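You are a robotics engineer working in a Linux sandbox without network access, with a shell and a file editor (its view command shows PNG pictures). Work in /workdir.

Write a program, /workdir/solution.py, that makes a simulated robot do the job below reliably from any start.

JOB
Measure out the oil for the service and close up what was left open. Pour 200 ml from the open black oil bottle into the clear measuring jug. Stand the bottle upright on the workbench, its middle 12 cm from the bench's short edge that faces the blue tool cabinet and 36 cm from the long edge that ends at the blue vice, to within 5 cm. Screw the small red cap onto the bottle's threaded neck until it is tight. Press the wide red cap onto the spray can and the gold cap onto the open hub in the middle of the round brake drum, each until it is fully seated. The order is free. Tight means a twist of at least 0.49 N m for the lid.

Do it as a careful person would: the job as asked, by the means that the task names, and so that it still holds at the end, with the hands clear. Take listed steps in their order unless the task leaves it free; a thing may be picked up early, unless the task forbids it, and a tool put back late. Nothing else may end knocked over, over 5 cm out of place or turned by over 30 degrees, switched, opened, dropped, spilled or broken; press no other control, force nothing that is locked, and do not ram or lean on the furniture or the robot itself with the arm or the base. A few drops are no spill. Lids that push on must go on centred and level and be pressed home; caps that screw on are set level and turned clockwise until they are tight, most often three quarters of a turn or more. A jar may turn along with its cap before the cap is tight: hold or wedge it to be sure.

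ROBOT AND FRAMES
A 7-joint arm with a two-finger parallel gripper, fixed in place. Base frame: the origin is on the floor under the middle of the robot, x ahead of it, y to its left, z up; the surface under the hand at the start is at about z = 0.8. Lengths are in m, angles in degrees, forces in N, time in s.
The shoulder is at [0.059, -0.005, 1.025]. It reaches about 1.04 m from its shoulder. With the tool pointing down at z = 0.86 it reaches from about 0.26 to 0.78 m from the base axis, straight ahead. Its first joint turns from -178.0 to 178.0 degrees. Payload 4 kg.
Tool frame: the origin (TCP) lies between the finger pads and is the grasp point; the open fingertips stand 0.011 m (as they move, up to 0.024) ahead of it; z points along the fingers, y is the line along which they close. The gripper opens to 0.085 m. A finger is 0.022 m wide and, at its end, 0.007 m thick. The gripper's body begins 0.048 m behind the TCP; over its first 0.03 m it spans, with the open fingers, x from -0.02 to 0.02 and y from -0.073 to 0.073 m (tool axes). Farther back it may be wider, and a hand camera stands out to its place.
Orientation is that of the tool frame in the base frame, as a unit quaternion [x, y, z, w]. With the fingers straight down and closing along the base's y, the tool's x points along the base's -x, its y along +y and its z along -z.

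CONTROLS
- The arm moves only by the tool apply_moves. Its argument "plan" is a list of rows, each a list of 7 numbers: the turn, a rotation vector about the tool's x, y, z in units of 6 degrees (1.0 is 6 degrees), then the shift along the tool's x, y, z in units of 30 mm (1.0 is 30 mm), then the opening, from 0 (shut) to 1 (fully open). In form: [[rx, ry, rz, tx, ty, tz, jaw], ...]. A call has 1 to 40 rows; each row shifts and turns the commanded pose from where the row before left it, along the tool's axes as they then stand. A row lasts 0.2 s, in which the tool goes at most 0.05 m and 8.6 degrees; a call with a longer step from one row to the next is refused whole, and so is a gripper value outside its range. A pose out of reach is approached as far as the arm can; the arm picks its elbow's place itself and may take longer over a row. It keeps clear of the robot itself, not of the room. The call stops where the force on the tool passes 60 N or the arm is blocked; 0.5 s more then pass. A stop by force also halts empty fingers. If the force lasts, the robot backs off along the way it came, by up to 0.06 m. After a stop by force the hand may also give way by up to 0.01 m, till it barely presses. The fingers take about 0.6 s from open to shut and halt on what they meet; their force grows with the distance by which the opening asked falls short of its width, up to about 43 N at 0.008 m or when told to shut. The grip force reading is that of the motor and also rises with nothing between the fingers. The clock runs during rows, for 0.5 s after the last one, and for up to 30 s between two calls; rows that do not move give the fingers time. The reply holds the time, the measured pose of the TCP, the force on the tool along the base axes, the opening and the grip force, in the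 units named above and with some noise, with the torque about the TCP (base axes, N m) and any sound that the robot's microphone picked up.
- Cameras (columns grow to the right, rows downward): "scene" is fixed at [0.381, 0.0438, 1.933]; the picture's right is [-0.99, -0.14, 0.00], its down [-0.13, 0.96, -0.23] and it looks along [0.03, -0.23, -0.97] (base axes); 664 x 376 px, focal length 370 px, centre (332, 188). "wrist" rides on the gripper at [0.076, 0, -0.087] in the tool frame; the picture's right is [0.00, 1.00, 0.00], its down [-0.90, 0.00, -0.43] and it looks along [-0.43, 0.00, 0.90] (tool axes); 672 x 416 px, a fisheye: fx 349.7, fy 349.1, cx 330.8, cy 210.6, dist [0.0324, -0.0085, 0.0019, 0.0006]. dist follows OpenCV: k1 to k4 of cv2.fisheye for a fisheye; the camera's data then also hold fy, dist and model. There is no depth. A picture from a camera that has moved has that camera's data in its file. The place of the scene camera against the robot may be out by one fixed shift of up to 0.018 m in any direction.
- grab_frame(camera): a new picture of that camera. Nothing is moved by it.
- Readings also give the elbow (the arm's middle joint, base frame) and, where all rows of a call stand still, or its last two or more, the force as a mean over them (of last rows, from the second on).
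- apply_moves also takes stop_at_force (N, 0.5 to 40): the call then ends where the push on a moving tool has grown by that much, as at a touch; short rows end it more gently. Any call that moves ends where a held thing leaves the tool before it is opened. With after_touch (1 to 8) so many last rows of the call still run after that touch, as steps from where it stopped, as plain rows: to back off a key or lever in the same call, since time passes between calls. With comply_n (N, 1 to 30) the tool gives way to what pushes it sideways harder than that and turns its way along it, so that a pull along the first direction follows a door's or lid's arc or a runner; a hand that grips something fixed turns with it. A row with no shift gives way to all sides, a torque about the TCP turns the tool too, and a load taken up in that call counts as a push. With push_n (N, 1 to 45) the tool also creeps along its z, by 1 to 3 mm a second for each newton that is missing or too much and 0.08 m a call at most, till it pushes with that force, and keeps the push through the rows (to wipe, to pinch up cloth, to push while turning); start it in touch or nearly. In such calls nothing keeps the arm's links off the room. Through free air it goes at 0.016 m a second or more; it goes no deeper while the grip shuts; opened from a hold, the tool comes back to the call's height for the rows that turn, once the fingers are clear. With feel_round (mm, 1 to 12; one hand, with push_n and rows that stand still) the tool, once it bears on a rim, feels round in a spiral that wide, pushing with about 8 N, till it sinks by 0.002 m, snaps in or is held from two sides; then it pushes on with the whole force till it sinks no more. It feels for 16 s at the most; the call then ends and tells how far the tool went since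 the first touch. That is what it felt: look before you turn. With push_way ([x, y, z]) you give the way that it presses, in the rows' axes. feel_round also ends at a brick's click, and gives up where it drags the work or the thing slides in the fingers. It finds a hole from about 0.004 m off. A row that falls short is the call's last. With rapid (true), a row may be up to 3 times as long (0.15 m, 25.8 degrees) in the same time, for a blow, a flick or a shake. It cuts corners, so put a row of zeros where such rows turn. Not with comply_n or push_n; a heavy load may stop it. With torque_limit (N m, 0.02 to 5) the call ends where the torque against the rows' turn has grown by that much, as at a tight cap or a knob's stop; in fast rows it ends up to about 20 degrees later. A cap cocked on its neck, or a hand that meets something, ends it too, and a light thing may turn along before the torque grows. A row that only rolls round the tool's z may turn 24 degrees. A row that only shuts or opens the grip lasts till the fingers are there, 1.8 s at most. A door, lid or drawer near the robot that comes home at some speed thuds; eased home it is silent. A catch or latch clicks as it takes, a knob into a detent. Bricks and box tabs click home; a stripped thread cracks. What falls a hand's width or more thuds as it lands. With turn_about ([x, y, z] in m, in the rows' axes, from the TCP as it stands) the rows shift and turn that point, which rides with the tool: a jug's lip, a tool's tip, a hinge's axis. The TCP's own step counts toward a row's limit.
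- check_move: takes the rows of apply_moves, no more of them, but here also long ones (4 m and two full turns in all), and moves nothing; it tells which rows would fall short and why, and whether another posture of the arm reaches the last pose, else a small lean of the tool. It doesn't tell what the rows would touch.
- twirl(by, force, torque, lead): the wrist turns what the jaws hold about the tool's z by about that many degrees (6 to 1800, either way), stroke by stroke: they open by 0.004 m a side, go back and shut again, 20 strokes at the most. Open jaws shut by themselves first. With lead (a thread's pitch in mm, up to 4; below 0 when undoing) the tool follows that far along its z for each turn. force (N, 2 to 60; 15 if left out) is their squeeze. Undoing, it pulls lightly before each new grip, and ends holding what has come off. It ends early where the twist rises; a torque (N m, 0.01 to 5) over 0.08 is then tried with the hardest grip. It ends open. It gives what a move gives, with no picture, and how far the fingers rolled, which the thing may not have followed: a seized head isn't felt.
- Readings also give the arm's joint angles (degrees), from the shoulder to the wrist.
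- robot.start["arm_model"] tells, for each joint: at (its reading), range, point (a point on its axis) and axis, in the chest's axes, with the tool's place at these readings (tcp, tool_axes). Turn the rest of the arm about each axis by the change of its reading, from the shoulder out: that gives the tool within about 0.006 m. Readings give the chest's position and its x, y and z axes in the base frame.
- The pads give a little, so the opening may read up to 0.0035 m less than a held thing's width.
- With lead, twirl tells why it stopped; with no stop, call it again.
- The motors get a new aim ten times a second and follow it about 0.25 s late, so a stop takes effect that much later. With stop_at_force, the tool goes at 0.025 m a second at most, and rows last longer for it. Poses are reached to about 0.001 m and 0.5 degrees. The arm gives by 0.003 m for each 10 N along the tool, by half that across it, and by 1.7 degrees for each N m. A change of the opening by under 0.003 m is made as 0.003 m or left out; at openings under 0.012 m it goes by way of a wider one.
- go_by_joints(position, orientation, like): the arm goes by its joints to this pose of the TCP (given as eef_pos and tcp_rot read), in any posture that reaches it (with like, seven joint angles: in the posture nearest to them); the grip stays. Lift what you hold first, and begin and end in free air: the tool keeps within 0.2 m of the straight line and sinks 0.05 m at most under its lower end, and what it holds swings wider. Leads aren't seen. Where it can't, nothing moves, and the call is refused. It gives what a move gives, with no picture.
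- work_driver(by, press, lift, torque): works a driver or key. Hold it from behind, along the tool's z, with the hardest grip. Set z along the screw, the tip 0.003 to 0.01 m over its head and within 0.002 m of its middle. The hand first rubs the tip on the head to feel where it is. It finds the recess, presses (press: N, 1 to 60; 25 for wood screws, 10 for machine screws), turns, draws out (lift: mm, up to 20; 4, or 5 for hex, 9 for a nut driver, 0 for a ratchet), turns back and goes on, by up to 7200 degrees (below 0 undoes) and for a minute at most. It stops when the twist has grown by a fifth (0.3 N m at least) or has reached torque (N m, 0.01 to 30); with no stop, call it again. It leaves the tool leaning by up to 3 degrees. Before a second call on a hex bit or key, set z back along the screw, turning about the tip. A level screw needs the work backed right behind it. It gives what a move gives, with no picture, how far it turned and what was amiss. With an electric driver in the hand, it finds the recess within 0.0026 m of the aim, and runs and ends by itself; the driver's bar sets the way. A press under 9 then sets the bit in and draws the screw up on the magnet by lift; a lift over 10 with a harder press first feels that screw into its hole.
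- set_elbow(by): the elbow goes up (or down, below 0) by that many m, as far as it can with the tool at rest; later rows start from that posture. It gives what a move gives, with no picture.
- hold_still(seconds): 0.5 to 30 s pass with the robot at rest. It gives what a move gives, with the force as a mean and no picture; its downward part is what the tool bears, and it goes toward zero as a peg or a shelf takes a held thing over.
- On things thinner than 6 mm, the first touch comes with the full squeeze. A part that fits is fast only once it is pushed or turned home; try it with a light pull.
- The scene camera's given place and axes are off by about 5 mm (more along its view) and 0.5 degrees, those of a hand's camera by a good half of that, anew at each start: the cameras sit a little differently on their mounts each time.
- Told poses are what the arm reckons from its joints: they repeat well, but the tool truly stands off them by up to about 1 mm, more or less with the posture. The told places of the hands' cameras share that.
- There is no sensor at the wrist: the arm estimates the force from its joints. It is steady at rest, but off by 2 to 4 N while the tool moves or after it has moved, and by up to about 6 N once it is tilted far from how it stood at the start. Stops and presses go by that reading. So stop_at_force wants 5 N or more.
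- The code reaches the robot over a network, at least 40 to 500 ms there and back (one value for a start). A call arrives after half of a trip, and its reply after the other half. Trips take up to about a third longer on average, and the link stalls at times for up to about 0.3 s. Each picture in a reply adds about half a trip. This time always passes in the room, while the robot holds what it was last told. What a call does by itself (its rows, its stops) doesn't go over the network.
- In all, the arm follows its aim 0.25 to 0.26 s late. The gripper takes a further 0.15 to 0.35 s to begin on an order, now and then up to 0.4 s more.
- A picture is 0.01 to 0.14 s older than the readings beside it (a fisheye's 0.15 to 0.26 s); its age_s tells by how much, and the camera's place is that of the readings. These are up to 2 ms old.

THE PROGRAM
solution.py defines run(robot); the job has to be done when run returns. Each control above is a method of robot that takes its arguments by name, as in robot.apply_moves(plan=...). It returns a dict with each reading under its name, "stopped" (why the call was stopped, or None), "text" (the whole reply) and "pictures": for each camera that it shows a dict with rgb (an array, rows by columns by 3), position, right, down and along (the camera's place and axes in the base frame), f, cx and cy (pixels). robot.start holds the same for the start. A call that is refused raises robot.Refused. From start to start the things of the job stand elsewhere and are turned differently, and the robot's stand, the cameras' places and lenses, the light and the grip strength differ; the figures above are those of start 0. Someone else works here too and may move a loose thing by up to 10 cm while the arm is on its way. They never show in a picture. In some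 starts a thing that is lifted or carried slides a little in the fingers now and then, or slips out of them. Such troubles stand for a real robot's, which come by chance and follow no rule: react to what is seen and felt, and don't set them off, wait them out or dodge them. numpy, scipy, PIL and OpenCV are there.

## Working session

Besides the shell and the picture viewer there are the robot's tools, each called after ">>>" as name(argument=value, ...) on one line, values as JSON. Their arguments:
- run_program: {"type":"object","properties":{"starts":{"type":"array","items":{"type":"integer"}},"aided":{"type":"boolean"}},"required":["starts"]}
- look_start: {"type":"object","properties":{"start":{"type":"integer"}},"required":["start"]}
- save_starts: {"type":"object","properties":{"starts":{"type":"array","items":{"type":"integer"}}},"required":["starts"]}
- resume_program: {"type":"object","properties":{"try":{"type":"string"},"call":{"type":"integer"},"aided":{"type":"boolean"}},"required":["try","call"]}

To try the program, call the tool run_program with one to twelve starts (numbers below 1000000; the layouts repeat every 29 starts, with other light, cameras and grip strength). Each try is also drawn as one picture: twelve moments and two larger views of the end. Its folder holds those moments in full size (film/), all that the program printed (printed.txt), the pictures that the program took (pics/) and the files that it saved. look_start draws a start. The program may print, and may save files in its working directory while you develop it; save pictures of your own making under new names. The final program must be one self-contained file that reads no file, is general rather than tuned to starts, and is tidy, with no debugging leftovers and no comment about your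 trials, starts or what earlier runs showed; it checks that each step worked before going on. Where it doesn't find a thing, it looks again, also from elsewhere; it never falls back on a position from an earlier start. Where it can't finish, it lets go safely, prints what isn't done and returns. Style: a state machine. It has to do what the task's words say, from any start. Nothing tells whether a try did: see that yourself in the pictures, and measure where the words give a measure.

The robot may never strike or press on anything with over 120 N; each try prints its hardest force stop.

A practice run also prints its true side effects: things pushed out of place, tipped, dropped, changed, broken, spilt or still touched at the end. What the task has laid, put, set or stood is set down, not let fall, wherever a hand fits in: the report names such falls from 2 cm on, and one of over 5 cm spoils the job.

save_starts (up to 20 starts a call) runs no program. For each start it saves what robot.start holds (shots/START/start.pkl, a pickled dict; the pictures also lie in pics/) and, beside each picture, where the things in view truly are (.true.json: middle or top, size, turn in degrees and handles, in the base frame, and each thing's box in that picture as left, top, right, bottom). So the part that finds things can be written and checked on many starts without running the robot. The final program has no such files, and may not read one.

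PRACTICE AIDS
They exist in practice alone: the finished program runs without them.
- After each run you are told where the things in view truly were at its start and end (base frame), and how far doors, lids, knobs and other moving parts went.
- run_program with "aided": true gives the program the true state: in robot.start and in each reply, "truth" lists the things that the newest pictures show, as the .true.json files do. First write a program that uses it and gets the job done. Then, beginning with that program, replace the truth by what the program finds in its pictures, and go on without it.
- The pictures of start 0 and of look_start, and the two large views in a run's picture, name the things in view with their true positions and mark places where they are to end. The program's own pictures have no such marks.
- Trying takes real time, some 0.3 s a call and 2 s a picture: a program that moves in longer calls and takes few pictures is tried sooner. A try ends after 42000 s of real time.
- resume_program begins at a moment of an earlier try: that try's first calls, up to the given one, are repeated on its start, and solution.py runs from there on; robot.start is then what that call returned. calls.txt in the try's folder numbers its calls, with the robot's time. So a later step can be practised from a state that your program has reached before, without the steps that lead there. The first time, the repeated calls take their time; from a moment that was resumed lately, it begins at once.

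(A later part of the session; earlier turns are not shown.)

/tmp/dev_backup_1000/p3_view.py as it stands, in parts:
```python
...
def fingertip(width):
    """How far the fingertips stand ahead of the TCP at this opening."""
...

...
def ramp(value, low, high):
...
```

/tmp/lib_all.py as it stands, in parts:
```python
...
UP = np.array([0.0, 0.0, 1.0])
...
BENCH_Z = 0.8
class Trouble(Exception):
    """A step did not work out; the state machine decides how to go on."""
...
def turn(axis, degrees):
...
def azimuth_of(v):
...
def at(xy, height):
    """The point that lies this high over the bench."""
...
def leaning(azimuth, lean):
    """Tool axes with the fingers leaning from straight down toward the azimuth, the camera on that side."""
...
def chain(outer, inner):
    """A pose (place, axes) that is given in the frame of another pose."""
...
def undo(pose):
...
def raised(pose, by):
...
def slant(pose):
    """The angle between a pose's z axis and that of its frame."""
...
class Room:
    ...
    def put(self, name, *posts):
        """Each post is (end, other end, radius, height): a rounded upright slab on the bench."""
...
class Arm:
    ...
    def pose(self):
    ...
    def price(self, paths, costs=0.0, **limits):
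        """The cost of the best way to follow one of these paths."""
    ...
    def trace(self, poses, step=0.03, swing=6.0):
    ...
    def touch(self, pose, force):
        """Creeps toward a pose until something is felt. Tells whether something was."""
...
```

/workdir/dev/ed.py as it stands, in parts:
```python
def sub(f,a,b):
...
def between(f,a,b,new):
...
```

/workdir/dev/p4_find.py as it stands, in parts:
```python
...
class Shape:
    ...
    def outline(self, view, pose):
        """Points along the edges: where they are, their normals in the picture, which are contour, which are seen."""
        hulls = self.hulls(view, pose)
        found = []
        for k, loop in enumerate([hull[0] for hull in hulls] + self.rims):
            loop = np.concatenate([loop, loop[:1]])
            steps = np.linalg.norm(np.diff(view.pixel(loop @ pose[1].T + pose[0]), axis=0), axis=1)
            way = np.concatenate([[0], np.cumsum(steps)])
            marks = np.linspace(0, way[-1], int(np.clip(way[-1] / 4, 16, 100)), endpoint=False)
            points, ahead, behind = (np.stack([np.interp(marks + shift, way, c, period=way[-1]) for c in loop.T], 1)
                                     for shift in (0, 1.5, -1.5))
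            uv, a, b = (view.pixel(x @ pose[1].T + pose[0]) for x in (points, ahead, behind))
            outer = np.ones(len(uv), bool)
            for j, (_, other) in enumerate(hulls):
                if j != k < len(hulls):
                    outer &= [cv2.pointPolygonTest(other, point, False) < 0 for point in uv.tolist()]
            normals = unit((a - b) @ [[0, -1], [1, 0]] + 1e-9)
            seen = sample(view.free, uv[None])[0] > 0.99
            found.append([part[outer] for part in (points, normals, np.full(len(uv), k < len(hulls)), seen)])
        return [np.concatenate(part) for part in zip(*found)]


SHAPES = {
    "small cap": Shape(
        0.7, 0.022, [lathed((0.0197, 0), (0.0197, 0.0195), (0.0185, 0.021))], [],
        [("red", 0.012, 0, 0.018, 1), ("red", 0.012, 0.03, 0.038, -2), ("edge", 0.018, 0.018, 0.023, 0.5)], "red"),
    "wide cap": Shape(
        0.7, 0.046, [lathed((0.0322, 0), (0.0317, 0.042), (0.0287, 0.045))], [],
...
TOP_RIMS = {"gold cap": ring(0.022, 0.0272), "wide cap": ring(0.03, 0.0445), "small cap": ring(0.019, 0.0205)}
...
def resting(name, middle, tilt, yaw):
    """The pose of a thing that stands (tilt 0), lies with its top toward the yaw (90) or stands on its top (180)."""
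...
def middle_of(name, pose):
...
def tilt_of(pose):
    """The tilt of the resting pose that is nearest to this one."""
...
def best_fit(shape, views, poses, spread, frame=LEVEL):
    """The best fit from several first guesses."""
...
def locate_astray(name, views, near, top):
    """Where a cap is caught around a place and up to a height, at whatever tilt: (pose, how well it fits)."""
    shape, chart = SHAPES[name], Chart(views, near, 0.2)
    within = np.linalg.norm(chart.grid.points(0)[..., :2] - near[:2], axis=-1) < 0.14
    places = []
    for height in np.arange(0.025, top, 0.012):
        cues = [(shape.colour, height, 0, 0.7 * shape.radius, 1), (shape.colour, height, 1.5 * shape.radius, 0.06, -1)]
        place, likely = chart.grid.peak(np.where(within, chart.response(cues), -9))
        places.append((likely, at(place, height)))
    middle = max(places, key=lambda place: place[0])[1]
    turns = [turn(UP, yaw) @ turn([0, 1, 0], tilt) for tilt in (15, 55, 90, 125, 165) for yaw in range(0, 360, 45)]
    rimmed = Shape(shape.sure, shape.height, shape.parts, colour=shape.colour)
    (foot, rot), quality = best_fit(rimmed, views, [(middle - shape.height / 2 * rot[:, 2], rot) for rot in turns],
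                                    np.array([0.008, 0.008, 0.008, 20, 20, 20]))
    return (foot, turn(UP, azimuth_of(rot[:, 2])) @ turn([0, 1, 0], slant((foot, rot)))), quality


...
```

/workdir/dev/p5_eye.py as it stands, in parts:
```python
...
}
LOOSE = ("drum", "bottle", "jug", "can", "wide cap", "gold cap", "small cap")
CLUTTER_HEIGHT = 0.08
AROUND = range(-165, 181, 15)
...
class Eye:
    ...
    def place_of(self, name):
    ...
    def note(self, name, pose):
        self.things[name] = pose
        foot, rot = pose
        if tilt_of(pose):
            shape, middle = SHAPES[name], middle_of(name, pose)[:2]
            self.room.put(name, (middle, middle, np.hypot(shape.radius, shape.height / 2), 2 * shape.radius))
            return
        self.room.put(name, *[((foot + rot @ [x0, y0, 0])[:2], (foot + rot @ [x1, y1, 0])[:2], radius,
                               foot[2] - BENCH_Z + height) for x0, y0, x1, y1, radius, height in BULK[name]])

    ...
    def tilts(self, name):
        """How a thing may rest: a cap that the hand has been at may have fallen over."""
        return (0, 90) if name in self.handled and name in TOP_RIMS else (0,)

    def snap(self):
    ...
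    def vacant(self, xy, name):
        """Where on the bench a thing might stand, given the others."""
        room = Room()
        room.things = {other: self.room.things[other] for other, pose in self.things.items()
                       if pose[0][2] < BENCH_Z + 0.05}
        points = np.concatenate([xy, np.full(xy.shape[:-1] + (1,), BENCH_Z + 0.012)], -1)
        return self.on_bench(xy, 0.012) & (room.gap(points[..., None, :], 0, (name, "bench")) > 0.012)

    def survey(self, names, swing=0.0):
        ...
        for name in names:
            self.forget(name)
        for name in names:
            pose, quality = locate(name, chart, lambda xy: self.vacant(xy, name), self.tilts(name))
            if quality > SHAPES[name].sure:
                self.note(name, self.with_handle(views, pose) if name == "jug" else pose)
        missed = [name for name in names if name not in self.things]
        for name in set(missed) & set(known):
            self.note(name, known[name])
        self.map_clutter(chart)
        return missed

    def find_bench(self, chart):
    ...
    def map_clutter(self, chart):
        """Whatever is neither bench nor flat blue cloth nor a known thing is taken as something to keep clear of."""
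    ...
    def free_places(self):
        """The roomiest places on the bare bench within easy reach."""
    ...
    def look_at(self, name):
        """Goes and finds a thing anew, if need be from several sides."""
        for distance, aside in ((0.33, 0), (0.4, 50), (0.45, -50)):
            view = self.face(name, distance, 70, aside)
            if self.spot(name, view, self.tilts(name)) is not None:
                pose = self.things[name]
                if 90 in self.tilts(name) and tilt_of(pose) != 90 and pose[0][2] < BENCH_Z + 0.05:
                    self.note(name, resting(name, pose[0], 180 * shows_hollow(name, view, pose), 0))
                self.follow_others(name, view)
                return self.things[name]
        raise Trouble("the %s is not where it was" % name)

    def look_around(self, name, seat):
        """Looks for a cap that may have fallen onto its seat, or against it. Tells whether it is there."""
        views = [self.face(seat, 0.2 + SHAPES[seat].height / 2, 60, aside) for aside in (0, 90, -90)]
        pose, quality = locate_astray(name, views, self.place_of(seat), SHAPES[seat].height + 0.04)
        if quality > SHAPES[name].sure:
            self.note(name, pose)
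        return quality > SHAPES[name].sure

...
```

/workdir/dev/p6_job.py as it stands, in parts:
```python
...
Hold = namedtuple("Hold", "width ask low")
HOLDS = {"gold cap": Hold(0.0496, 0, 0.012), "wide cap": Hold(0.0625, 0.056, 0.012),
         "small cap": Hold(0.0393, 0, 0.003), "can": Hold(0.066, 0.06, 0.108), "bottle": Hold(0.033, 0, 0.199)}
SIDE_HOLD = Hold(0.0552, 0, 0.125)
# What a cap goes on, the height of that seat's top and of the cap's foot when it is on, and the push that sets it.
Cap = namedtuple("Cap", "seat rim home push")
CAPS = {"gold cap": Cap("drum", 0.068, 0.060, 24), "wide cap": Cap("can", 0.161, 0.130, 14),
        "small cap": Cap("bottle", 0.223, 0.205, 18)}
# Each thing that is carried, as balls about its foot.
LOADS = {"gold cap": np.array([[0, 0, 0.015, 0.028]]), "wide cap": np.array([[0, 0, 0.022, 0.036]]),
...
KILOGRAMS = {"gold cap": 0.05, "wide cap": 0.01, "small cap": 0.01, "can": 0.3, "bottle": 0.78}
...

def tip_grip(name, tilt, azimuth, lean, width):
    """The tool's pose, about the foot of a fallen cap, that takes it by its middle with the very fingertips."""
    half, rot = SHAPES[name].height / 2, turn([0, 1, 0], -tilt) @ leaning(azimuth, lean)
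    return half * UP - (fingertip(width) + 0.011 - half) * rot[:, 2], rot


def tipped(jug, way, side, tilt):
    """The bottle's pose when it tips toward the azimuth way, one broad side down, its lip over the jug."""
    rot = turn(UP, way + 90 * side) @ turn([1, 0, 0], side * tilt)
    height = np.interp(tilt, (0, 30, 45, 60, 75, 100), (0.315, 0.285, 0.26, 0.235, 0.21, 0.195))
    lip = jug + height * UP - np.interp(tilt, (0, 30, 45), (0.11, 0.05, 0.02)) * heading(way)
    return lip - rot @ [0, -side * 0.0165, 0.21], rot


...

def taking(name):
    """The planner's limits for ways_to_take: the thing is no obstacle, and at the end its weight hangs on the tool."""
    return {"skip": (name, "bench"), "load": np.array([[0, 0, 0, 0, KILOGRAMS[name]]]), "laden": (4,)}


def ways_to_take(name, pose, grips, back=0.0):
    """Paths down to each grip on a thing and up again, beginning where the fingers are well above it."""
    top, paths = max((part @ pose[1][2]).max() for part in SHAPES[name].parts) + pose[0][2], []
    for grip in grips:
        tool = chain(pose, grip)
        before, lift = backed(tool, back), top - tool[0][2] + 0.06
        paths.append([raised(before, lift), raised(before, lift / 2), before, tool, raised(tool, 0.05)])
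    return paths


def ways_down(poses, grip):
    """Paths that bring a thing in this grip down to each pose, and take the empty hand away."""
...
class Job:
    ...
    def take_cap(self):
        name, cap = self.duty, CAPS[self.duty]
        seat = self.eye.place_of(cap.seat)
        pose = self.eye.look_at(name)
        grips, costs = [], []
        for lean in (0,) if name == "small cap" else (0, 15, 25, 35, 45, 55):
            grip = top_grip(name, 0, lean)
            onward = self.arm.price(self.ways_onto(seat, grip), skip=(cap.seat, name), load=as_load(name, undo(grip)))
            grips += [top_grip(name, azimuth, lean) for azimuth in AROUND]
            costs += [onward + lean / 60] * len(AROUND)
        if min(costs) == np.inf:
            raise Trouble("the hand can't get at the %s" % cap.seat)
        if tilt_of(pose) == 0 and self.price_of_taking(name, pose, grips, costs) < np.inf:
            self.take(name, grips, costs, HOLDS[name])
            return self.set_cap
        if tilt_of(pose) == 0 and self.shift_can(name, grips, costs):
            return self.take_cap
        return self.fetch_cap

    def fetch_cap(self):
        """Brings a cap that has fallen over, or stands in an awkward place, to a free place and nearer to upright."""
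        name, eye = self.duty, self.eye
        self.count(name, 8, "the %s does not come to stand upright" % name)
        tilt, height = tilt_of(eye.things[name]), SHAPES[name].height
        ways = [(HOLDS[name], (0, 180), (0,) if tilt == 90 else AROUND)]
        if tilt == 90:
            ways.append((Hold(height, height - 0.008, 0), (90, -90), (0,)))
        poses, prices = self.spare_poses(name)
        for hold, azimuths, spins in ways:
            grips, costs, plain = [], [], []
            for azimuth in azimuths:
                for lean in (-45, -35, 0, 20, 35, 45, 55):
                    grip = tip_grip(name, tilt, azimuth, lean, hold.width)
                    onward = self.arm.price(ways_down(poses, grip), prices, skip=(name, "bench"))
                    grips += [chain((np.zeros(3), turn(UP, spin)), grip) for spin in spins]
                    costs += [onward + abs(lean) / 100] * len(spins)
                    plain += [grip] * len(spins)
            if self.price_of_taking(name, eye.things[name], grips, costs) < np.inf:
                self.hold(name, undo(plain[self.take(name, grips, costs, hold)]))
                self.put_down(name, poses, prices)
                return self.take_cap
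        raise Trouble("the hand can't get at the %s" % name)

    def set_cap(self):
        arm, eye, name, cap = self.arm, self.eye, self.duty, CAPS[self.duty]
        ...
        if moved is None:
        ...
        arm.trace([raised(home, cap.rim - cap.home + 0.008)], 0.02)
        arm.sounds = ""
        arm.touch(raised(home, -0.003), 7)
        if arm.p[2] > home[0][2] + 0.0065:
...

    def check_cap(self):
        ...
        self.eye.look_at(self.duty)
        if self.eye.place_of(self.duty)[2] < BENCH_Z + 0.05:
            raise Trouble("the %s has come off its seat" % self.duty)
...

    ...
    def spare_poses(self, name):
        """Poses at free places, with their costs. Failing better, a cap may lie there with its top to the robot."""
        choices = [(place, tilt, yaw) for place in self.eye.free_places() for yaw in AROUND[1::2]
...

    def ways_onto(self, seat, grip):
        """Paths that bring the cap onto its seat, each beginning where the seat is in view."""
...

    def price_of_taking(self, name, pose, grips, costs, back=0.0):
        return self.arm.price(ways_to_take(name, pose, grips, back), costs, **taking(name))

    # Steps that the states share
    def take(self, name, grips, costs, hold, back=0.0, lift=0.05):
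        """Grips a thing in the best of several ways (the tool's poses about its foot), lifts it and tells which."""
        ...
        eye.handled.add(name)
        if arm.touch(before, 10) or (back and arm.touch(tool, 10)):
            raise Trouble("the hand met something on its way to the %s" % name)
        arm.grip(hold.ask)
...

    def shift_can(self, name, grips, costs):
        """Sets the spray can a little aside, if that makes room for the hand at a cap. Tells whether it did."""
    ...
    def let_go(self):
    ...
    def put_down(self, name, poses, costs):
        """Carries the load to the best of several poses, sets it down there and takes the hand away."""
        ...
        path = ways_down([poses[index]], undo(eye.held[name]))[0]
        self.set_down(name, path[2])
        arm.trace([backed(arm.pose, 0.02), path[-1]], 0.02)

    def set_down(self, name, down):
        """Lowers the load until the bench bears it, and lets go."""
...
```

```bash
cd /workdir/dev; cat ed.py; cat x_log.py; cat x_nopour.py; cat exp15.py; cat mkresume.py; cat show.py; grep -n "def fingertip" -A6 p3_view.py
```

```text
def sub(f,a,b):
    s=open(f).read(); assert s.count(a)==1,(f,a,s.count(a)); open(f,'w').write(s.replace(a,b))
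def between(f,a,b,new):
    s=open(f).read(); assert s.count(a)==1,(f,a,s.count(a)); i=s.index(a); j=s.index(b,i+1); open(f,'w').write(s[:i]+new+s[j:])


# ---- dev logging (not part of the final program)
import os, pickle, sys, time
_LOG=open('log.txt','w'); _N=[0]; _TRUTH=[None]; _JOB=[None]; _T0=time.time()
def log(*a):
    t=_JOB[0].arm.reply['time'] if _JOB[0] else 0
    print('%6.1f'%t,*a,file=_LOG,flush=True)
def _key(t):
    n=t['name']
    if n=='lid': return 'small cap' if max(t['size'])<0.055 else 'wide cap'
    return {'grease cap':'gold cap','motor oil bottle':'bottle','measuring jug':'jug','penetrating oil can':'can','brake drum':'drum','mower cylinder head':'head'}.get(n)
_SEEN={}; TORQUE=True
def _true(name):
    t=(_TRUTH[0] or {}).get(name)
    if t is None: return None
    c=np.array(t['centre'])
    return c-0.015*heading(t['yaw']) if name=='jug' else c
def _mid(name,pose): return pose[0]+pose[1][:,2]*{'bottle':.1115,'small cap':.011,'wide cap':.023,'gold cap':.015,'can':.081}.get(name,0)
class _Robot:
    def __init__(s,r): s.r=r; s.start=r.start; s.Refused=r.Refused; s.n=0
    def __getattr__(s,k):
        f=getattr(s.r,k)
        def g(**kw):
            s.n+=1
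            try: r=f(**kw)
            except s.r.Refused as e: log('   REFUSED',k,str(e)[:150]); raise
            extra=[l for l in r['text'].split('\n') if l.split(':')[0].strip() not in ('time','eef_pos','tcp_rot','force','torque','gripper_width','grasp_force','joint angles','elbow','chest position','chest axes','mean force','',"joints allow a turn about the tool's z of",'stops so far') and k!='grab_frame']
            opt={a:b for a,b in kw.items() if a in('push_n','feel_round','stop_at_force')}
            roll=k=='apply_moves' and sys._getframe(4).f_code.co_name=='twist'
            if r.get('stopped') or any('heard' in l for l in extra) or ('push_n' in opt and not roll):
                log('   #%d'%s.n,k,opt,r['eef_pos'],'F',r['force'],'w',r['gripper_width'],'|'.join(extra)[:200])
            if r.get('truth'):
                _TRUTH[0]={_key(t):t for t in r['truth'] if _key(t)}
                for n,t in _TRUTH[0].items():
                    held=_JOB[0] and (n in _JOB[0].eye.held or (n=='small cap' and n in _JOB[0].seated))
                    if n in _SEEN and not held and not _SEEN[n][2] and np.linalg.norm(np.array(t['centre'])-_SEEN[n][0])>0.004: log('   MOVED',n,_SEEN[n][0],'(t=%.1f)'%_SEEN[n][1],'->',t['centre'],'yaw',t['yaw'],'tilt',t['tilt'])
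                    _SEEN[n]=(t['centre'],_JOB[0].arm.reply['time'],held)
            if TORQUE and roll:
                T=_TRUTH[0] or {}; rel='rel %.1f yaw %.1f tilt %s'%(wrapped(T['small cap']['yaw']-T['bottle']['yaw'],180),T['bottle']['yaw'],T['bottle']['tilt']) if 'small cap' in T and 'bottle' in T else ''
                log('      roll',round(kw['plan'][0][2]*6,1),'az %.1f'%facing(Rotation.from_quat(r['tcp_rot']).as_matrix()),'T',r['torque'],'F',r['force'],r['eef_pos'],rel)
            s.last=r
            return r
        return g
def _snap(self,_f=Eye.snap):
    v=_f(self); r=self.robot.last; _N[0]+=1; who=sys._getframe(1).f_code.co_name
    pickle.dump({'pic':r['pictures']['wrist'],'p':self.arm.p,'R':self.arm.rot,'w':self.arm.width,'truth':_TRUTH[0] if r.get('truth') else None,'mount':self.mount,'tint':self.tint,'things':dict(self.things),'held':dict(self.held),'who':who,'corner':self.corner},open('v%02d.pkl'%_N[0],'wb'))
    return v
Eye.snap=_snap
_Q=[]
def best_fit(*a,_f=best_fit,**k):
    r=_f(*a,**k); _Q.append(r[1]); return r
def _spot(self,name,*views,_f=Eye.spot):
    _Q.clear(); r=_f(self,name,*views); t=_true(name); P=self.things[name]
    log('  v%02d spot'%_N[0],name,'moved',None if r is None else round(r*1e3,1),'q',np.round(_Q[:5],2),'tilt',tilt_of(P),*(('err',(1e3*(_mid(name,P)-t)[:2]).round(1),'true tilt',_TRUTH[0][name]['tilt']) if t is not None else (P[0].round(4),)))
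    return r
Eye.spot=_spot
def _survey(self,names,*a,_f=Eye.survey):
    r=_f(self,names,*a); log('  v%02d survey'%_N[0],{n:self.things[n][0][:2].round(3).tolist() if n in self.things else None for n in names},'missed',r); return r
Eye.survey=_survey
def _refit(self,name,view,_f=Eye.refit_load):
    b=self.held[name]; a=_f(self,name,view); t=(_TRUTH[0] or {}).get(name); W=chain(self.arm.pose,a)
    log('  v%02d refit'%_N[0],name,'same' if a is b else (1e3*(_mid(name,a)-_mid(name,b))).round(1),round(angle_between(a[1],b[1]),1),'w',self.arm.width,*(('err',(1e3*(np.array(t['centre'])-_mid(name,W))).round(1),'tilt',t['tilt'],'model %.1f'%np.degrees(np.arccos(min(1,W[1][2,2])))) if t else ()))
    return a
Eye.refit_load=_refit
def _follow(self,poses,*a,_f=Arm.follow,**k):
    r=_f(self,poses,*a,**k)
    if not r and not self.reply['stopped']: log('   SHORT',(1e3*(self.p-poses[-1][0])).round(1),round(angle_between(self.rot,poses[-1][1]),1),self.reply['joint angles'],self.reply['text'][-200:].replace('\n','|'))
    return r
Arm.follow=_follow
def read_oil(*a,_f=read_oil):
    r=_f(*a); log('  v%02d OIL'%_N[0],r); return r
def _weigh(self,n,_f=Gauge.weigh):
    _f(self,n); j=_JOB[0]; t=np.degrees(np.arccos(np.clip(j.arm.rot[2]@j.eye.held['bottle'][1][:,2],-1,1))); w=self.weights(); T=(_TRUTH[0] or {}).get('bottle',{})
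    log('      weigh tilt %.2f F %.3f'%(t,n),'n',len(self.rest),'poured %.1f ahead %.1f left %.0f sd %.0f'%(self.poured(t,0),self.poured(t,1.4),w@self.left,np.sqrt(w@self.left**2-(w@self.left)**2)),'true tilt',T.get('tilt'),'real %.0f'%(time.time()-_T0))
Gauge.weigh=_weigh
def _remains(self,_f=Gauge.remains):
    r=_f(self); w=self.weights(); log('  METERED %.1f sd %.1f left %.0f brisk %.1f scale %.2f'%(w@self.out,np.sqrt(max(0,w@self.out**2-(w@self.out)**2)),r,w@self.briskness,w@self.scale)); return r
Gauge.remains=_remains
def _wrap(name,show=False):
    f=getattr(Job,name)
    def g(self,*a,**k):
        if not show: log('#%d'%self.robot.n,name,self.duty,'(real %.0f)'%(time.time()-_T0))
        try: r=f(self,*a,**k)
        except Trouble as e:
            if not show: log('TROUBLE',e)
            raise
        if show: log('    ',name,[x for x in a if isinstance(x,(int,float,str))],'->',r if r is not None else '','w',self.arm.width,self.arm.reply['grasp_force'],'z',self.arm.p[2],'lean %.0f'%np.degrees(np.arccos(-np.clip(self.arm.rot[2,2],-1,1))))
        return r
    g.__name__=name; setattr(Job,name,g)
for _n in 'survey choose take_cap fetch_cap set_cap press_cap check_cap take_bottle find_jug check_oil aim pour stand_bottle run_down wedge check_bottle recover finish shift put_down'.split():
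    if hasattr(Job,_n): _wrap(_n)
for _n in 'tighten take set_down'.split(): _wrap(_n,True)
SKIP=()
def run(robot):
    job=_JOB[0]=Job(_Robot(robot))
    if 'pour' in SKIP:
        def pour(self): self.tip(0); self.oil,self.oil_unread=200.,True; return self.stand_bottle
        Job.pour=pour
    for d in SKIP:
        if d in job.todo: job.todo.remove(d)
    try: job.run()
    finally: log('end: calls',job.robot.n,'real %.0f s'%(time.time()-_T0),'cpu %.0f'%time.process_time(),'todo',job.todo,'failures',dict(job.failures))
SKIP=('pour',)
def run(robot):
    job=_JOB[0]=Job(_Robot(robot)); arm,eye=job.arm,job.eye; job.survey()
    st=int(os.getcwd().split('start')[-1]); rng=np.random.default_rng(st)
    for k,name in enumerate(('small cap','gold cap','wide cap')):
        try:
            tilt=(90,150)[(st+k)%2]; job.duty=name
            eye.look_at(name)
            leans=(0,15,25,35,45) if tilt==90 else (-45,-35)
            grips=[tip_grip(name,0,az,l,HOLDS[name].width) for l in leans for az in AROUND]
            if job.price_of_taking(name,eye.things[name],grips,0.0)==np.inf:
                gs=[top_grip(name,az,l) for l in (0,15,25,35,45) for az in AROUND]
                job.take(name,gs,0.0,HOLDS[name]); job.put_down(name,*job.spare_poses(name)); eye.look_at(name)
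            job.take(name,grips,0.0,HOLDS[name]); grip=undo(eye.held[name])
            poses=[]; costs=[]
            for place in eye.free_places():
                for yaw in AROUND:
                    for h in (0.004,0.02,0.04,0.06):
                        for sg in (1,-1):
                            R=turn(UP,yaw)@turn(grip[1][:,1],sg*tilt); half=SHAPES[name].height/2
                            poses.append((at(place,SHAPES[name].radius+h)-half*R[:,2],R)); costs.append(100*h+rng.uniform(0,1))
            paths=[[raised(chain(p,grip),0.08),chain(p,grip),raised(chain(p,grip),0.15)] for p in poses]
            i=arm.reach(paths,costs,skip=('bench',),laden=range(1)); arm.trace([paths[i][1]],0.02); job.let_go(); arm.trace([backed(arm.pose,0.04),paths[i][2]])
            log('LAID',name,tilt,'axis',poses[i][1][:,2].round(2),'at',poses[i][0].round(3))
            mid=poses[i][0]+poses[i][1][:,2]*half; eye.note(name,(at(mid,0),LEVEL)); eye.face(name,0.4,70)
            t=_TRUTH[0].get(name); log('TRUE',t)
            if t: eye.note(name,(at(t['centre'],0),LEVEL))
            for d,steep,aside in ((0.33,70,0),(0.22,60,0),(0.22,50,90),(0.22,50,-90),(0.22,60,180),(0.2,90,0)):
                eye.face(name,d,steep,aside); log('VIEW',_N[0],name)
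        except Trouble as e:
            log('FAILED',name,e); job.recover()
    eye.survey([])
# usage: mkresume.py run vNN 'python lines run with job/arm/eye before the state machine goes on; sets state'
import sys,pickle,base64,numpy as np
run,n,code=sys.argv[1:4]; st=int(run.split('start')[1])
d=pickle.load(open(f'/workdir/runs/{run}/v{int(n):02d}.pkl','rb')); s=pickle.load(open(f'/workdir/shots/{st%29}/start.pkl','rb'))
pic=dict(d['pic']); pic['rgb']=np.zeros(pic['rgb'].shape[:2]+(0,),np.uint8)
scene={k:v for k,v in s['pictures']['scene'].items() if k!='rgb'}
blob={k:d[k] for k in('mount','tint','things','held','corner')}; blob['start']={k:s[k] for k in('arm_model','chest axes','chest position')}; blob['start']['pictures']={'wrist':pic,'scene':scene}
open('x_resume.py','w').write('''
import base64
_B=pickle.loads(base64.b64decode(%r))
def run(robot):
    rb=_Robot(robot); now=robot.start; rb.start={**now,**_B['start']}
    if 'arm_model' in now: rb.start.update({k:now[k] for k in('arm_model','chest axes','chest position')})
    job=_JOB[0]=Job(rb); arm,eye=job.arm,job.eye; eye.mount,eye.tint,eye.corner=_B['mount'],_B['tint'],_B['corner']
    for n,p in _B['things'].items(): eye.note(n,p)
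    for n,p in _B['held'].items(): job.hold(n,p)
    g=Grid(0.6*heading(azimuth_of(eye.middle)),0.6,0.003); eye.bare=g,np.ones((g.size,g.size))
    if 'pour' in SKIP:
        def pour(self): self.tip(0); self.oil,self.oil_unread=200.,True; return self.stand_bottle
        Job.pour=pour; Eye.oil_in_jug=lambda s:200.
    L=dict(globals(),job=job,arm=arm,eye=eye); exec(%r,L)
    real=job.survey
    def first(): job.survey=real; return L['state']
    job.survey=first
    try: job.run()
    finally: log('end: calls',job.robot.n,'todo',job.todo,'failures',dict(job.failures))
'''%(base64.b64encode(pickle.dumps(blob)),code))
from t20 import *
ims=[]
for a in sys.argv[1:]:
    run,n=a.split(':'); d,v=load(run,int(n)); im=bgr(v.rgb)
    cv2.putText(im,a,(4,16),0,0.5,(0,255,255),1); ims.append(im)
while len(ims)%2: ims.append(ims[0]*0)
cv2.imwrite('v.png',np.vstack([np.hstack(ims[i:i+2]) for i in range(0,len(ims),2)]))
14:def fingertip(width):
15-    """How far the fingertips stand ahead of the TCP at this opening."""
16-    return 0.0247 - 0.057 * (1 - np.sqrt(1 - ((width / 2 - 0.0053) / 0.057) ** 2))
17-
18-
19-def sample(image, uv):
20-    """The picture's values at these pixels (an array of any shape by 2)."""
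```

```bash
cd /workdir/dev; cat p3_view.py; cat t54.py; cat t20.py
```

```text
# ------------------------------------------------------------------------------------------------------ vision

CAMERA_AT = np.array([0.0761, 0.0, -0.0865])
CAMERA_SLANT = 25.5
CAMERA_AXES = np.array([[0.0, 1, 0], [-1, 0, 0], [0, 0, 1]]) @ turn([0, 1, 0], CAMERA_SLANT)


def camera_pose(place, azimuth, lean):
    """The tool's pose that puts the hand's camera at a place, looking down and by lean toward the azimuth."""
    rot = leaning(azimuth, lean + CAMERA_SLANT)
    return place - rot @ CAMERA_AT, rot


def fingertip(width):
    """How far the fingertips stand ahead of the TCP at this opening."""
    return 0.0247 - 0.057 * (1 - np.sqrt(1 - ((width / 2 - 0.0053) / 0.057) ** 2))


def sample(image, uv):
    """The picture's values at these pixels (an array of any shape by 2)."""
    flat = np.nan_to_num(uv).astype(np.float32).reshape(-1, uv.shape[-2], 2)
    values = cv2.remap(image, flat, None, cv2.INTER_LINEAR, borderMode=cv2.BORDER_CONSTANT)
    return values.reshape(uv.shape[:-1] + image.shape[2:])


def ramp(value, low, high):
    return np.clip((value - low) / (high - low), 0, 1)


class Grid:
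    """A square map of the bench's plane: rows follow y, columns follow x."""

    def __init__(self, centre, half, cell):
        count = int(round(half / cell))
        self.cell, self.size = cell, 2 * count + 1
        self.corner = np.asarray(centre[:2], float) - count * cell

    def points(self, height):
        y, x = np.mgrid[:self.size, :self.size] * self.cell
        return np.stack([x + self.corner[0], y + self.corner[1], np.full(x.shape, BENCH_Z + height)], -1)

    def read(self, values, xy):
        index = (xy - self.corner) / self.cell
        return ndimage.map_coordinates(values, [index[..., 1], index[..., 0]], order=1, mode="nearest")

    def peak(self, values):
        row, column = np.unravel_index(np.argmax(values), values.shape)
        return self.corner + self.cell * np.array([column, row]), float(values[row, column])


class Lens:
    """The hand camera's fisheye model, in the camera's axes."""

    def __init__(self, picture):
        self.focal = np.array([picture["f"], picture["fy"]])
        self.centre = np.array([picture["cx"], picture["cy"]])
        self.bend = np.array([*picture["dist"][::-1], 1.0])
        self.shape = picture["rgb"].shape[:2]

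    def pixel(self, points):
        off = np.hypot(points[..., 0], points[..., 1]) + 1e-12
        angle = np.arctan2(off, points[..., 2])
        return points[..., :2] * (angle * np.polyval(self.bend, angle ** 2) / off)[..., None] * self.focal + self.centre

    def ray(self, pixels):
        flat = (np.asarray(pixels, float) - self.centre) / self.focal
        angle = bent = np.linalg.norm(flat, axis=-1, keepdims=True) + 1e-12
        for _ in range(6):
            angle = bent / np.polyval(self.bend, angle ** 2)
        return np.concatenate([flat * np.sin(angle) / bent, np.cos(angle)], -1)


def hand_mask(shape, width):
    """Where a picture is free of the fingers at this opening."""
    mask = np.ones(shape, np.uint8)
    shut = 1 - width / 0.085
    left = np.array([[-9, 425], [-9, 375], [40, 325], [120, 322], [180, 250], [222, 250], [226, 312], [198, 392],
                     [255, 392], [340, 398], [340, 425]], float)
    left[2:8] += shut * np.array([[95, -20], [115, -25], [122, -15], [116, -15], [116, -15], [140, 0]])
    cv2.fillPoly(mask, [np.int32(left), np.int32(np.column_stack([664 - left[:, 0], left[:, 1]]))], 0)
    mask[-40:, -12:] = 0
    return cv2.erode(mask, cv2.getStructuringElement(cv2.MORPH_ELLIPSE, (25, 25)), borderValue=1).astype(np.float32)


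def edge_map(colours):
    """Edges as two channels, cos and sin of twice the normal's angle, each times the edge's distinctness."""
    gx, gy = (cv2.Sobel(colours, -1, *way, scale=0.125) for way in ((1, 0), (0, 1)))
    xx, yy, xy = (gx * gx).sum(2), (gy * gy).sum(2), (gx * gy).sum(2)
    strength = np.sqrt(xx + yy) + 1e-6
    scale = strength * (2 * cv2.GaussianBlur(strength, (0, 0), 3) + 0.012)
    return np.dstack([xx - yy, 2 * xy]) / scale[..., None]


class View:
    """A picture of the hand's camera, with the camera's pose corrected by the mount's error."""

    def __init__(self, picture, width=0.085, mount=np.zeros(6)):
        self.lens = Lens(picture)
        self.rgb = picture["rgb"].astype(np.float32)
        self.free = hand_mask(self.lens.shape, width)
        self.told = np.array(picture["position"]), np.array([picture["right"], picture["down"], picture["along"]])
        self.correct(mount)
        mix = np.float32([[1, -1, 0], [0, 1, -1], [1 / 3, 1 / 3, 1 / 3]])
        self.colours = np.log(cv2.GaussianBlur(self.rgb, (0, 0), 0.7) + 10) @ mix.T
        self.edges = edge_map(self.colours)
        self.maps = {}

    def correct(self, mount):
        place, axes = self.told
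        self.place = place + mount[:3] @ axes
        self.axes = Rotation.from_rotvec(mount[3:]).as_matrix() @ Rotation.from_matrix(axes).as_matrix()

    def balance(self, tint):
        """Sorts the pixels into colour classes, relative to the bench, whose tint is given."""
        red, yellow = (self.colours[..., :2] - tint).transpose(2, 0, 1)
        red = np.where((self.rgb[..., 0] > 243) & (self.rgb[..., 2] < 240), np.maximum(red, 0), red)
        light = self.colours[..., 2]
        off = np.hypot(cv2.GaussianBlur(red, (0, 0), 1.5), cv2.GaussianBlur(yellow, (0, 0), 1.5))
        benchlike = light[(off < 0.03) & (self.free > 0) & (light > 4.3)]
        light = light - (np.median(benchlike) if len(benchlike) > 2000 else 5.2)
        self.maps = {
            "red": ramp(red, 0.15, 0.35),
            "rust": ramp(red, 0.05, 0.15) * ramp(red, 0.5, 0.35) * ramp(light, -0.8, -0.5),
            "gold": ramp(yellow - red, 0.08, 0.22) * ramp(light, -0.7, -0.4),
            "oil": ramp(yellow, 0.05, 0.12) * ramp(light, -0.15, -0.35),
            "blue": ramp(-yellow, 0.2, 0.35),
            "dark": ramp(light, -0.45, -0.85),
            "bench": ramp(off, 0.07, 0.035) * ramp(light, -0.7, -0.45) * ramp(light, 0.4, 0.25)}

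    def hide(self, shape, pose, margin=9):
        """Takes the pixels that a thing covers out of use."""
        for _, hull in shape.hulls(self, pose):
            hull = np.int32(np.clip(hull, -2000, 2000))
            cv2.fillPoly(self.free, [hull], 0)
            cv2.polylines(self.free, [hull], True, 0, 2 * margin)

    def pixel(self, points):
        return self.lens.pixel((points - self.place) @ self.axes.T)

    def ray(self, pixels):
        return self.lens.ray(pixels) @ self.axes


def bench_tint(views):
    """The commonest tint among the light pixels of views that mostly show the bench."""
    tints = np.concatenate([cv2.GaussianBlur(view.colours, (0, 0), 2)[40:240:4, 130:540:4].reshape(-1, 3)
                            for view in views])
    tints = tints[tints[:, 2] > np.median(tints[:, 2]) - 0.3, :2]
    tint = np.median(tints, 0)
    for _ in range(10):
        tint = tints[np.linalg.norm(tints - tint, axis=1) < 0.025].mean(0)
    return tint


def find_mount(views):
    """The error of the camera's mount (shift, turn), from features that several views have in common."""
    sift = cv2.SIFT_create(1200, contrastThreshold=0.008, enable_precise_upscale=True)
    features = []
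    for view in views:
        points, codes = sift.detectAndCompute(view.rgb.mean(2).astype(np.uint8), view.free.astype(np.uint8))
        features.append((view.lens.ray([point.pt for point in points]), codes))
    matches = []
    for i, j in zip(*np.triu_indices(len(views), 1)):
        if np.linalg.norm(views[i].place - views[j].place) > 0.04:
            for best, second in cv2.BFMatcher().knnMatch(features[i][1], features[j][1], k=2):
                if best.distance < 0.8 * second.distance:
                    matches.append((i, j, *features[i][0][best.queryIdx], *features[j][0][best.trainIdx]))
    matches = np.array(matches)

    def misses(mount):
        """By what angle the two rays of each match miss each other, and the height at which they pass."""
        for view in views:
            view.correct(mount)
        places, axes = np.array([view.place for view in views]), np.array([view.axes for view in views])
        i, j = matches[:, :2].astype(int).T
        a, b = np.einsum("nk,nkl->nl", matches[:, 2:5], axes[i]), np.einsum("nk,nkl->nl", matches[:, 5:], axes[j])
        base, normal = places[j] - places[i], np.cross(a, b)
        depth = (np.cross(base, b) * normal).sum(1) / (normal ** 2).sum(1)
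        miss = (base * unit(normal)).sum(1) / np.abs(depth)
        return miss, (places[i, 2] + depth * a[:, 2] - BENCH_Z) * np.linalg.norm(normal, axis=1) / np.abs(depth)

    matches = matches[np.abs(misses(np.zeros(6))[0]) < 0.025]
    spread = np.array([0.003] * 3 + [0.005] * 3)
    mount = np.zeros(6)
    for tolerance, flat in ((0.004, 0), (0.0015, 0.012), (0.001, 0.005), (0.001, 0.003)):
        on_bench = np.abs(misses(mount)[1]) < flat

        def errors(x):
            miss, height = misses(x * spread)
            return np.concatenate([miss / tolerance, height[on_bench] / tolerance, x])

        mount = optimize.least_squares(errors, mount / spread, loss="cauchy").x * spread
    return mount
from t20 import *
run=sys.argv[1]; name=sys.argv[2]; seat={'gold cap':'drum','wide cap':'can','small cap':'bottle'}[name]
L=[load(run,int(n)) for n in sys.argv[3:]]; near=L[-1][0]['things'].get(seat,(np.array([.755,.263,.8]),))[0]
t=time.time(); pose,q=locate_astray(name,[v for d,v in L],near,SHAPES[seat].height+0.04); print(middle_of(name,pose).round(4),slant(pose),azimuth_of(pose[1][:,2]),q,time.time()-t,(L[-1][0]['truth'] or {}).get(name))
cv2.imwrite('v.png',np.hstack([over(v,SHAPES[name],pose) for d,v in L]))
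from sv import *
def load(run,n):
    d=pickle.load(open(f'/workdir/runs/{run}/v{n:02d}.pkl','rb')); v=View(d['pic'],d['w'],d['mount']); v.balance(d['tint']); return d,v
if __name__=='__main__':
    ims=[]
    for run,n in (('028_start33',9),('028_start2',9),('028_start8',12),('028_start2',12),('028_start8',21),('028_start8',18)):
        d,v=load(run,n); (name,pose),=d['held'].items(); W=chain((d['p'],d['R']),pose)
        pts,nm,ct,sn=SHAPES[name].outline(v,W); uv=v.pixel(pts@W[1].T+W[0]); im=bgr(v.rgb)
        for u,s in zip(uv,sn): cv2.circle(im,tuple(np.int32(u)),1,(0,255,0) if s else (255,0,255),-1)
        ims.append(im)
    cv2.imwrite('v.png',np.vstack([np.hstack(ims[i:i+2]) for i in (0,2,4)]))
```

```bash
cd /workdir/dev; mkdir -p bak2; cp p[0-9]_*.py bak2/; cat > e60.py <<'EOF'
from ed import *
# facts about the caps move in front of the Eye
sub('p6_job.py','''# What a cap goes on, the height of that seat's top and of the cap's foot when it is on, and the push that sets it.
Cap = namedtuple("Cap", "seat rim home push")
CAPS = {"gold cap": Cap("drum", 0.068, 0.060, 24), "wide cap": Cap("can", 0.161, 0.130, 14),
        "small cap": Cap("bottle", 0.223, 0.205, 18)}
''','')
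sub('p5_eye.py','''LOOSE = (''','''# What a cap goes on, the height of that seat's top and of the cap's foot when it is on, and the push that sets it.
Cap = namedtuple("Cap", "seat rim home push")
CAPS = {"gold cap": Cap("drum", 0.068, 0.060, 24), "wide cap": Cap("can", 0.161, 0.130, 14),
        "small cap": Cap("bottle", 0.223, 0.205, 18)}
LOOSE = (''')
sub('p5_eye.py','''            shape, middle = SHAPES[name], middle_of(name, pose)[:2]
            self.room.put(name, (middle, middle, np.hypot(shape.radius, shape.height / 2), 2 * shape.radius))
''','''            shape, middle = SHAPES[name], middle_of(name, pose)
            top = middle[2] - BENCH_Z + shape.radius
            self.room.put(name, (middle[:2], middle[:2], np.hypot(shape.radius, shape.height / 2), top))
''')
sub('p5_eye.py','''        return (0, 90) if name in self.handled and name in TOP_RIMS else (0,)
''','''        return (0, 90) if name in self.handled and name in CAPS else (0,)

    def perched(self, name):
        """Whether a cap rests on something other than the bench."""
        return name in CAPS and name in self.things and \\
            middle_of(name, self.things[name])[2] > BENCH_Z + SHAPES[name].radius + 0.012
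''')
sub('p5_eye.py','''        room.things = {other: self.room.things[other] for other, pose in self.things.items()
                       if pose[0][2] < BENCH_Z + 0.05}
''','''        room.things = {other: self.room.things[other] for other in self.things if not self.perched(other)}
''')
sub('p5_eye.py','''            self.note(name, known[name])
        self.map_clutter(chart)
''','''            self.note(name, known[name])
        missed = [name for name in missed if not (90 in self.tilts(name) and self.look_around(name))]
        self.map_clutter(chart)
''')
sub('p5_eye.py','''tilt_of(pose) != 90 and pose[0][2] < BENCH_Z + 0.05:''','''tilt_of(pose) != 90 and not self.perched(name):''')
sub('p5_eye.py','''    def look_around(self, name, seat):
        """Looks for a cap that may have fallen onto its seat, or against it. Tells whether it is there."""
        views =''','''    def look_around(self, name):
        """Looks for a cap that may have fallen onto its seat, or against it. Tells whether it is there."""
        seat = CAPS[name].seat
        views =''')
between('p4_find.py','''    turns = [turn(UP, yaw) @ turn([0, 1, 0], tilt) for tilt in (15''','''    return (foot, turn(UP, azimuth_of(rot''','''    found = []
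    for tilt in (15, 55, 90, 125, 165):
        turns = [turn(UP, yaw) @ turn([0, 1, 0], tilt) for yaw in range(0, 360, 45)]
        found.append(best_fit(shape, views, [(middle - shape.height / 2 * rot[:, 2], rot) for rot in turns],
                              np.array([0.008, 0.008, 0.008, 20, 20, 20])))
    (foot, rot), quality = max(found, key=lambda result: result[1] - slant(result[0]) / 6000)
''')
sub('p3_view.py','''            "oil": ramp(yellow, 0.05, 0.12) * ramp(light, -0.15, -0.35),
''','')
# job
between('p6_job.py','''def taking(name):''','''def ways_to_take''','')
sub('p6_job.py','''    def price_of_taking(self, name, pose, grips, costs, back=0.0):
        return self.arm.price(ways_to_take(name, pose, grips, back), costs, **taking(name))
''','''    def taking(self, name):
        """The limits for ways_to_take: the thing and what it rests on are no obstacles, and its weight is lifted."""
        under = (CAPS[name].seat,) if self.eye.perched(name) else ()
        return {"skip": (name, "bench", *under), "load": np.array([[0, 0, 0, 0, KILOGRAMS[name]]]), "laden": (4,)}

    def price_of_taking(self, name, pose, grips, costs, back=0.0):
        return self.arm.price(ways_to_take(name, pose, grips, back), costs, **self.taking(name))
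''')
sub('p6_job.py','''costs, **taking(name))
            view''','''costs, **self.taking(name))
            view''')
sub('p6_job.py','''        if arm.touch(before, 10) or (back and arm.touch(tool, 10)):
            raise''','''        met = arm.touch(before, 10) or (back and arm.touch(tool, 10))
        if met and not (eye.perched(name) and np.linalg.norm(arm.p - tool[0]) < 0.008):
            raise''')
sub('p6_job.py','''        pose = self.eye.look_at(name)
        grips, costs = [], []
        for lean in (0,) if name''','''        pose = self.eye.look_at(name)
        if name != "small cap" and slant(pose) < 8 and np.linalg.norm(pose[0] - at(seat, cap.home)) < 0.008:
            self.seated.add(name)
            return self.check_cap
        if slant(pose) > 1 or self.eye.perched(name):
            return self.fetch_cap
        grips, costs = [], []
        for lean in (0,) if name''')
sub('p6_job.py','''        if tilt_of(pose) == 0 and self.price_of_taking(name, pose, grips, costs) < np.inf:
            self.take(name, grips, costs, HOLDS[name])
            return self.set_cap
        if tilt_of(pose) == 0 and self.shift_can(name, grips, costs):
            return self.take_cap
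        return self.fetch_cap
''','''        if self.price_of_taking(name, pose, grips, costs) == np.inf:
            return self.take_cap if self.shift_can(name, grips, costs) else self.fetch_cap
        self.arm.sounds = ""
        self.take(name, grips, costs, HOLDS[name])
        return self.set_cap
''')
sub('p6_job.py','''        arm.sounds = ""
        arm.touch(raised(home''','''        arm.touch(raised(home''')
sub('p6_job.py','''        if self.eye.place_of(self.duty)[2] < BENCH_Z + 0.05:''','''        if not self.eye.perched(self.duty):''')
between('p6_job.py','''def tip_grip(''','''def tipped(''','''def tip_grip(name, tilt, azimuth, lean, width):
    """The tool's pose, about the foot of a fallen cap, that takes it with the very fingertips."""
    rot = turn([0, 1, 0], -tilt) @ leaning(azimuth, lean)
    pinch = 0.008 if name == "gold cap" and tilt > 135 else SHAPES[name].height / 2
    return pinch * UP - (fingertip(width) + 0.011 - SHAPES[name].height / 2) * rot[:, 2], rot


''')
between('p6_job.py','''        tilt, height = tilt_of(eye.things[name]), SHAPES[name].height''','''    def set_cap''','''        pose, height = eye.things[name], SHAPES[name].height
        ways = [(FALLEN_GOLD_HOLD if name == "gold cap" else HOLDS[name], (0, 180), AROUND)]
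        if tilt_of(pose) == 90:
            ways = [(ways[0][0], (0, 180), (0,)), (Hold(height, height - 0.008, 0), (90, -90), (0,))]
        poses, prices = self.spare_poses(name)
        for hold, azimuths, spins in ways:
            grips, costs, plain = [], [], []
            for azimuth in azimuths:
                for lean in (-52, -45, -35, 0, 20, 35, 45, 55, 68):
                    grip = tip_grip(name, slant(pose), azimuth, lean, hold.width)
                    onward = self.arm.price(ways_down(poses, grip), prices, skip=(name, "bench"))
                    grips += [chain((np.zeros(3), turn(UP, spin)), grip) for spin in spins]
                    costs += [onward + abs(lean) / 100] * len(spins)
                    plain += [grip] * len(spins)
            if self.price_of_taking(name, pose, grips, costs) < np.inf:
                self.hold(name, undo(plain[self.take(name, grips, costs, hold)]))
                self.put_down(name, poses, prices)
                return self.take_cap
        raise Trouble("the hand can't get at the %s" % name)

''')
sub('p6_job.py','''SIDE_HOLD = Hold(0.0552, 0, 0.125)
''','''SIDE_HOLD, FALLEN_GOLD_HOLD = Hold(0.0552, 0, 0.125), Hold(0.053, 0, 0.012)
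# Where the hand can't stand a cap upright: the tilts and the heights over the bench at which it may be left instead.
# The red caps then lie on their sides; the gold one, which can't, topples onto its foot.
HALFWAY = {"wide cap": [(90, 0)], "small cap": [(90, 0)], "gold cap": [(35, 0.008), (48, 0.018), (52, 0.018)]}
''')
between('p6_job.py','''        """Poses at free places, with their costs.''','''    def ways_onto''','''        """Poses at free places, with their costs. Failing better, a cap may be left there with its top to the robot."""
        choices = [(place, yaw, tilt, height) for place in self.eye.free_places() for yaw in AROUND[1::2]
                   for tilt, height in [(0, 0), *HALFWAY.get(name, ())]]
        return ([raised(resting(name, place, tilt, azimuth_of(-place) + yaw), height)
                 for place, yaw, tilt, height in choices],
                [tilt / 90 * (5 + abs(yaw) / 60) + 400 * height for _, yaw, tilt, height in choices])

''')
sub('p6_job.py','''        self.set_down(name, path[2])
        arm.trace([backed''','''        if 1 < slant(poses[index]) < 89:
            arm.trace([path[2]], 0.02)
            eye.note(name, resting(name, poses[index][0], 0, 0))
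            self.let_go()
        else:
            self.set_down(name, path[2])
        arm.trace([backed''')
EOF
python3 e60.py && cat build.sh && cat sv.py && ./build.sh && python3 -c "
import sys; sys.path.insert(0,'/workdir'); import solution" && python3 t54.py 041_start306 'gold cap' 10 11 12 13
```

```text
#!/bin/bash
# usage: build.sh [extra files]  -> /workdir/solution.py
cd /workdir/dev && cat p[0-9]_*.py "$@" > ../solution.py && python3 -m py_compile ../solution.py
from lib import *
from mont import mont
import os
loadlib(globals(),['x_truth.py'])
def survey(run):
    i=int(run.split('start')[1]); D=pickle.load(open(f'/workdir/runs/{run}/data.pkl','rb'))
    vs=[View(d['pic']) for d in D]
    m=find_mount(vs); return i,vs,m
def bgr(a): return np.ascontiguousarray(np.clip(a,0,255).astype(np.uint8)[...,::-1])
RUNS=['008_start0']+['010_start%d'%k for k in (1,2,6,8,15,17,21,23)]+['024_start%d'%k for k in (119,123,127,132,134,141,142,144)]
_old=survey
def survey(run):
    f=f'/tmp/mount_{run}.npy'; i=int(run.split('start')[1]); D=pickle.load(open(f'/workdir/runs/{run}/data.pkl','rb'))
    vs=[View(d['pic']) for d in D]
    if not os.path.exists(f): np.save(f,find_mount(vs))
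    m=np.load(f); [v.correct(m) for v in vs]; t=bench_tint(vs); [v.balance(t) for v in vs]
    return i,vs,m
def over(v,shape,pose,size=330,k=None,c=None):
    pts,nm,ct,sn=shape.outline(v,pose); pts=pts[sn]; uv=v.pixel(pts@pose[1].T+pose[0])
    if c is None:
        al=v.pixel(np.concatenate(shape.parts+shape.rims)@pose[1].T+pose[0]); c=(al.min(0)+al.max(0))/2; k=size/(np.ptp(al,axis=0).max()*1.25)
    A=np.array([[k,0,size/2-k*c[0]],[0,k,size/2-k*c[1]]])
    im=cv2.warpAffine(bgr(v.rgb),A,(size,size),flags=cv2.INTER_CUBIC)
    for u in uv: cv2.circle(im,tuple(np.int32(np.round((A@[*u,1])*16))),14,(0,255,0),-1,cv2.LINE_AA,4)
    return im
def close(run,names,mount=None):
    D=[pickle.load(open(f'/workdir/runs/{run}/{n}.pkl','rb')) for n in names]
    return [View(d['pic'],d.get('w',0.085),np.zeros(6) if mount is None else mount) for d in D]
[0.7525 0.256  0.8852] 86.16771103972167 -98.11311938102439 0.6216712668012327 0.30916786193847656 None
```

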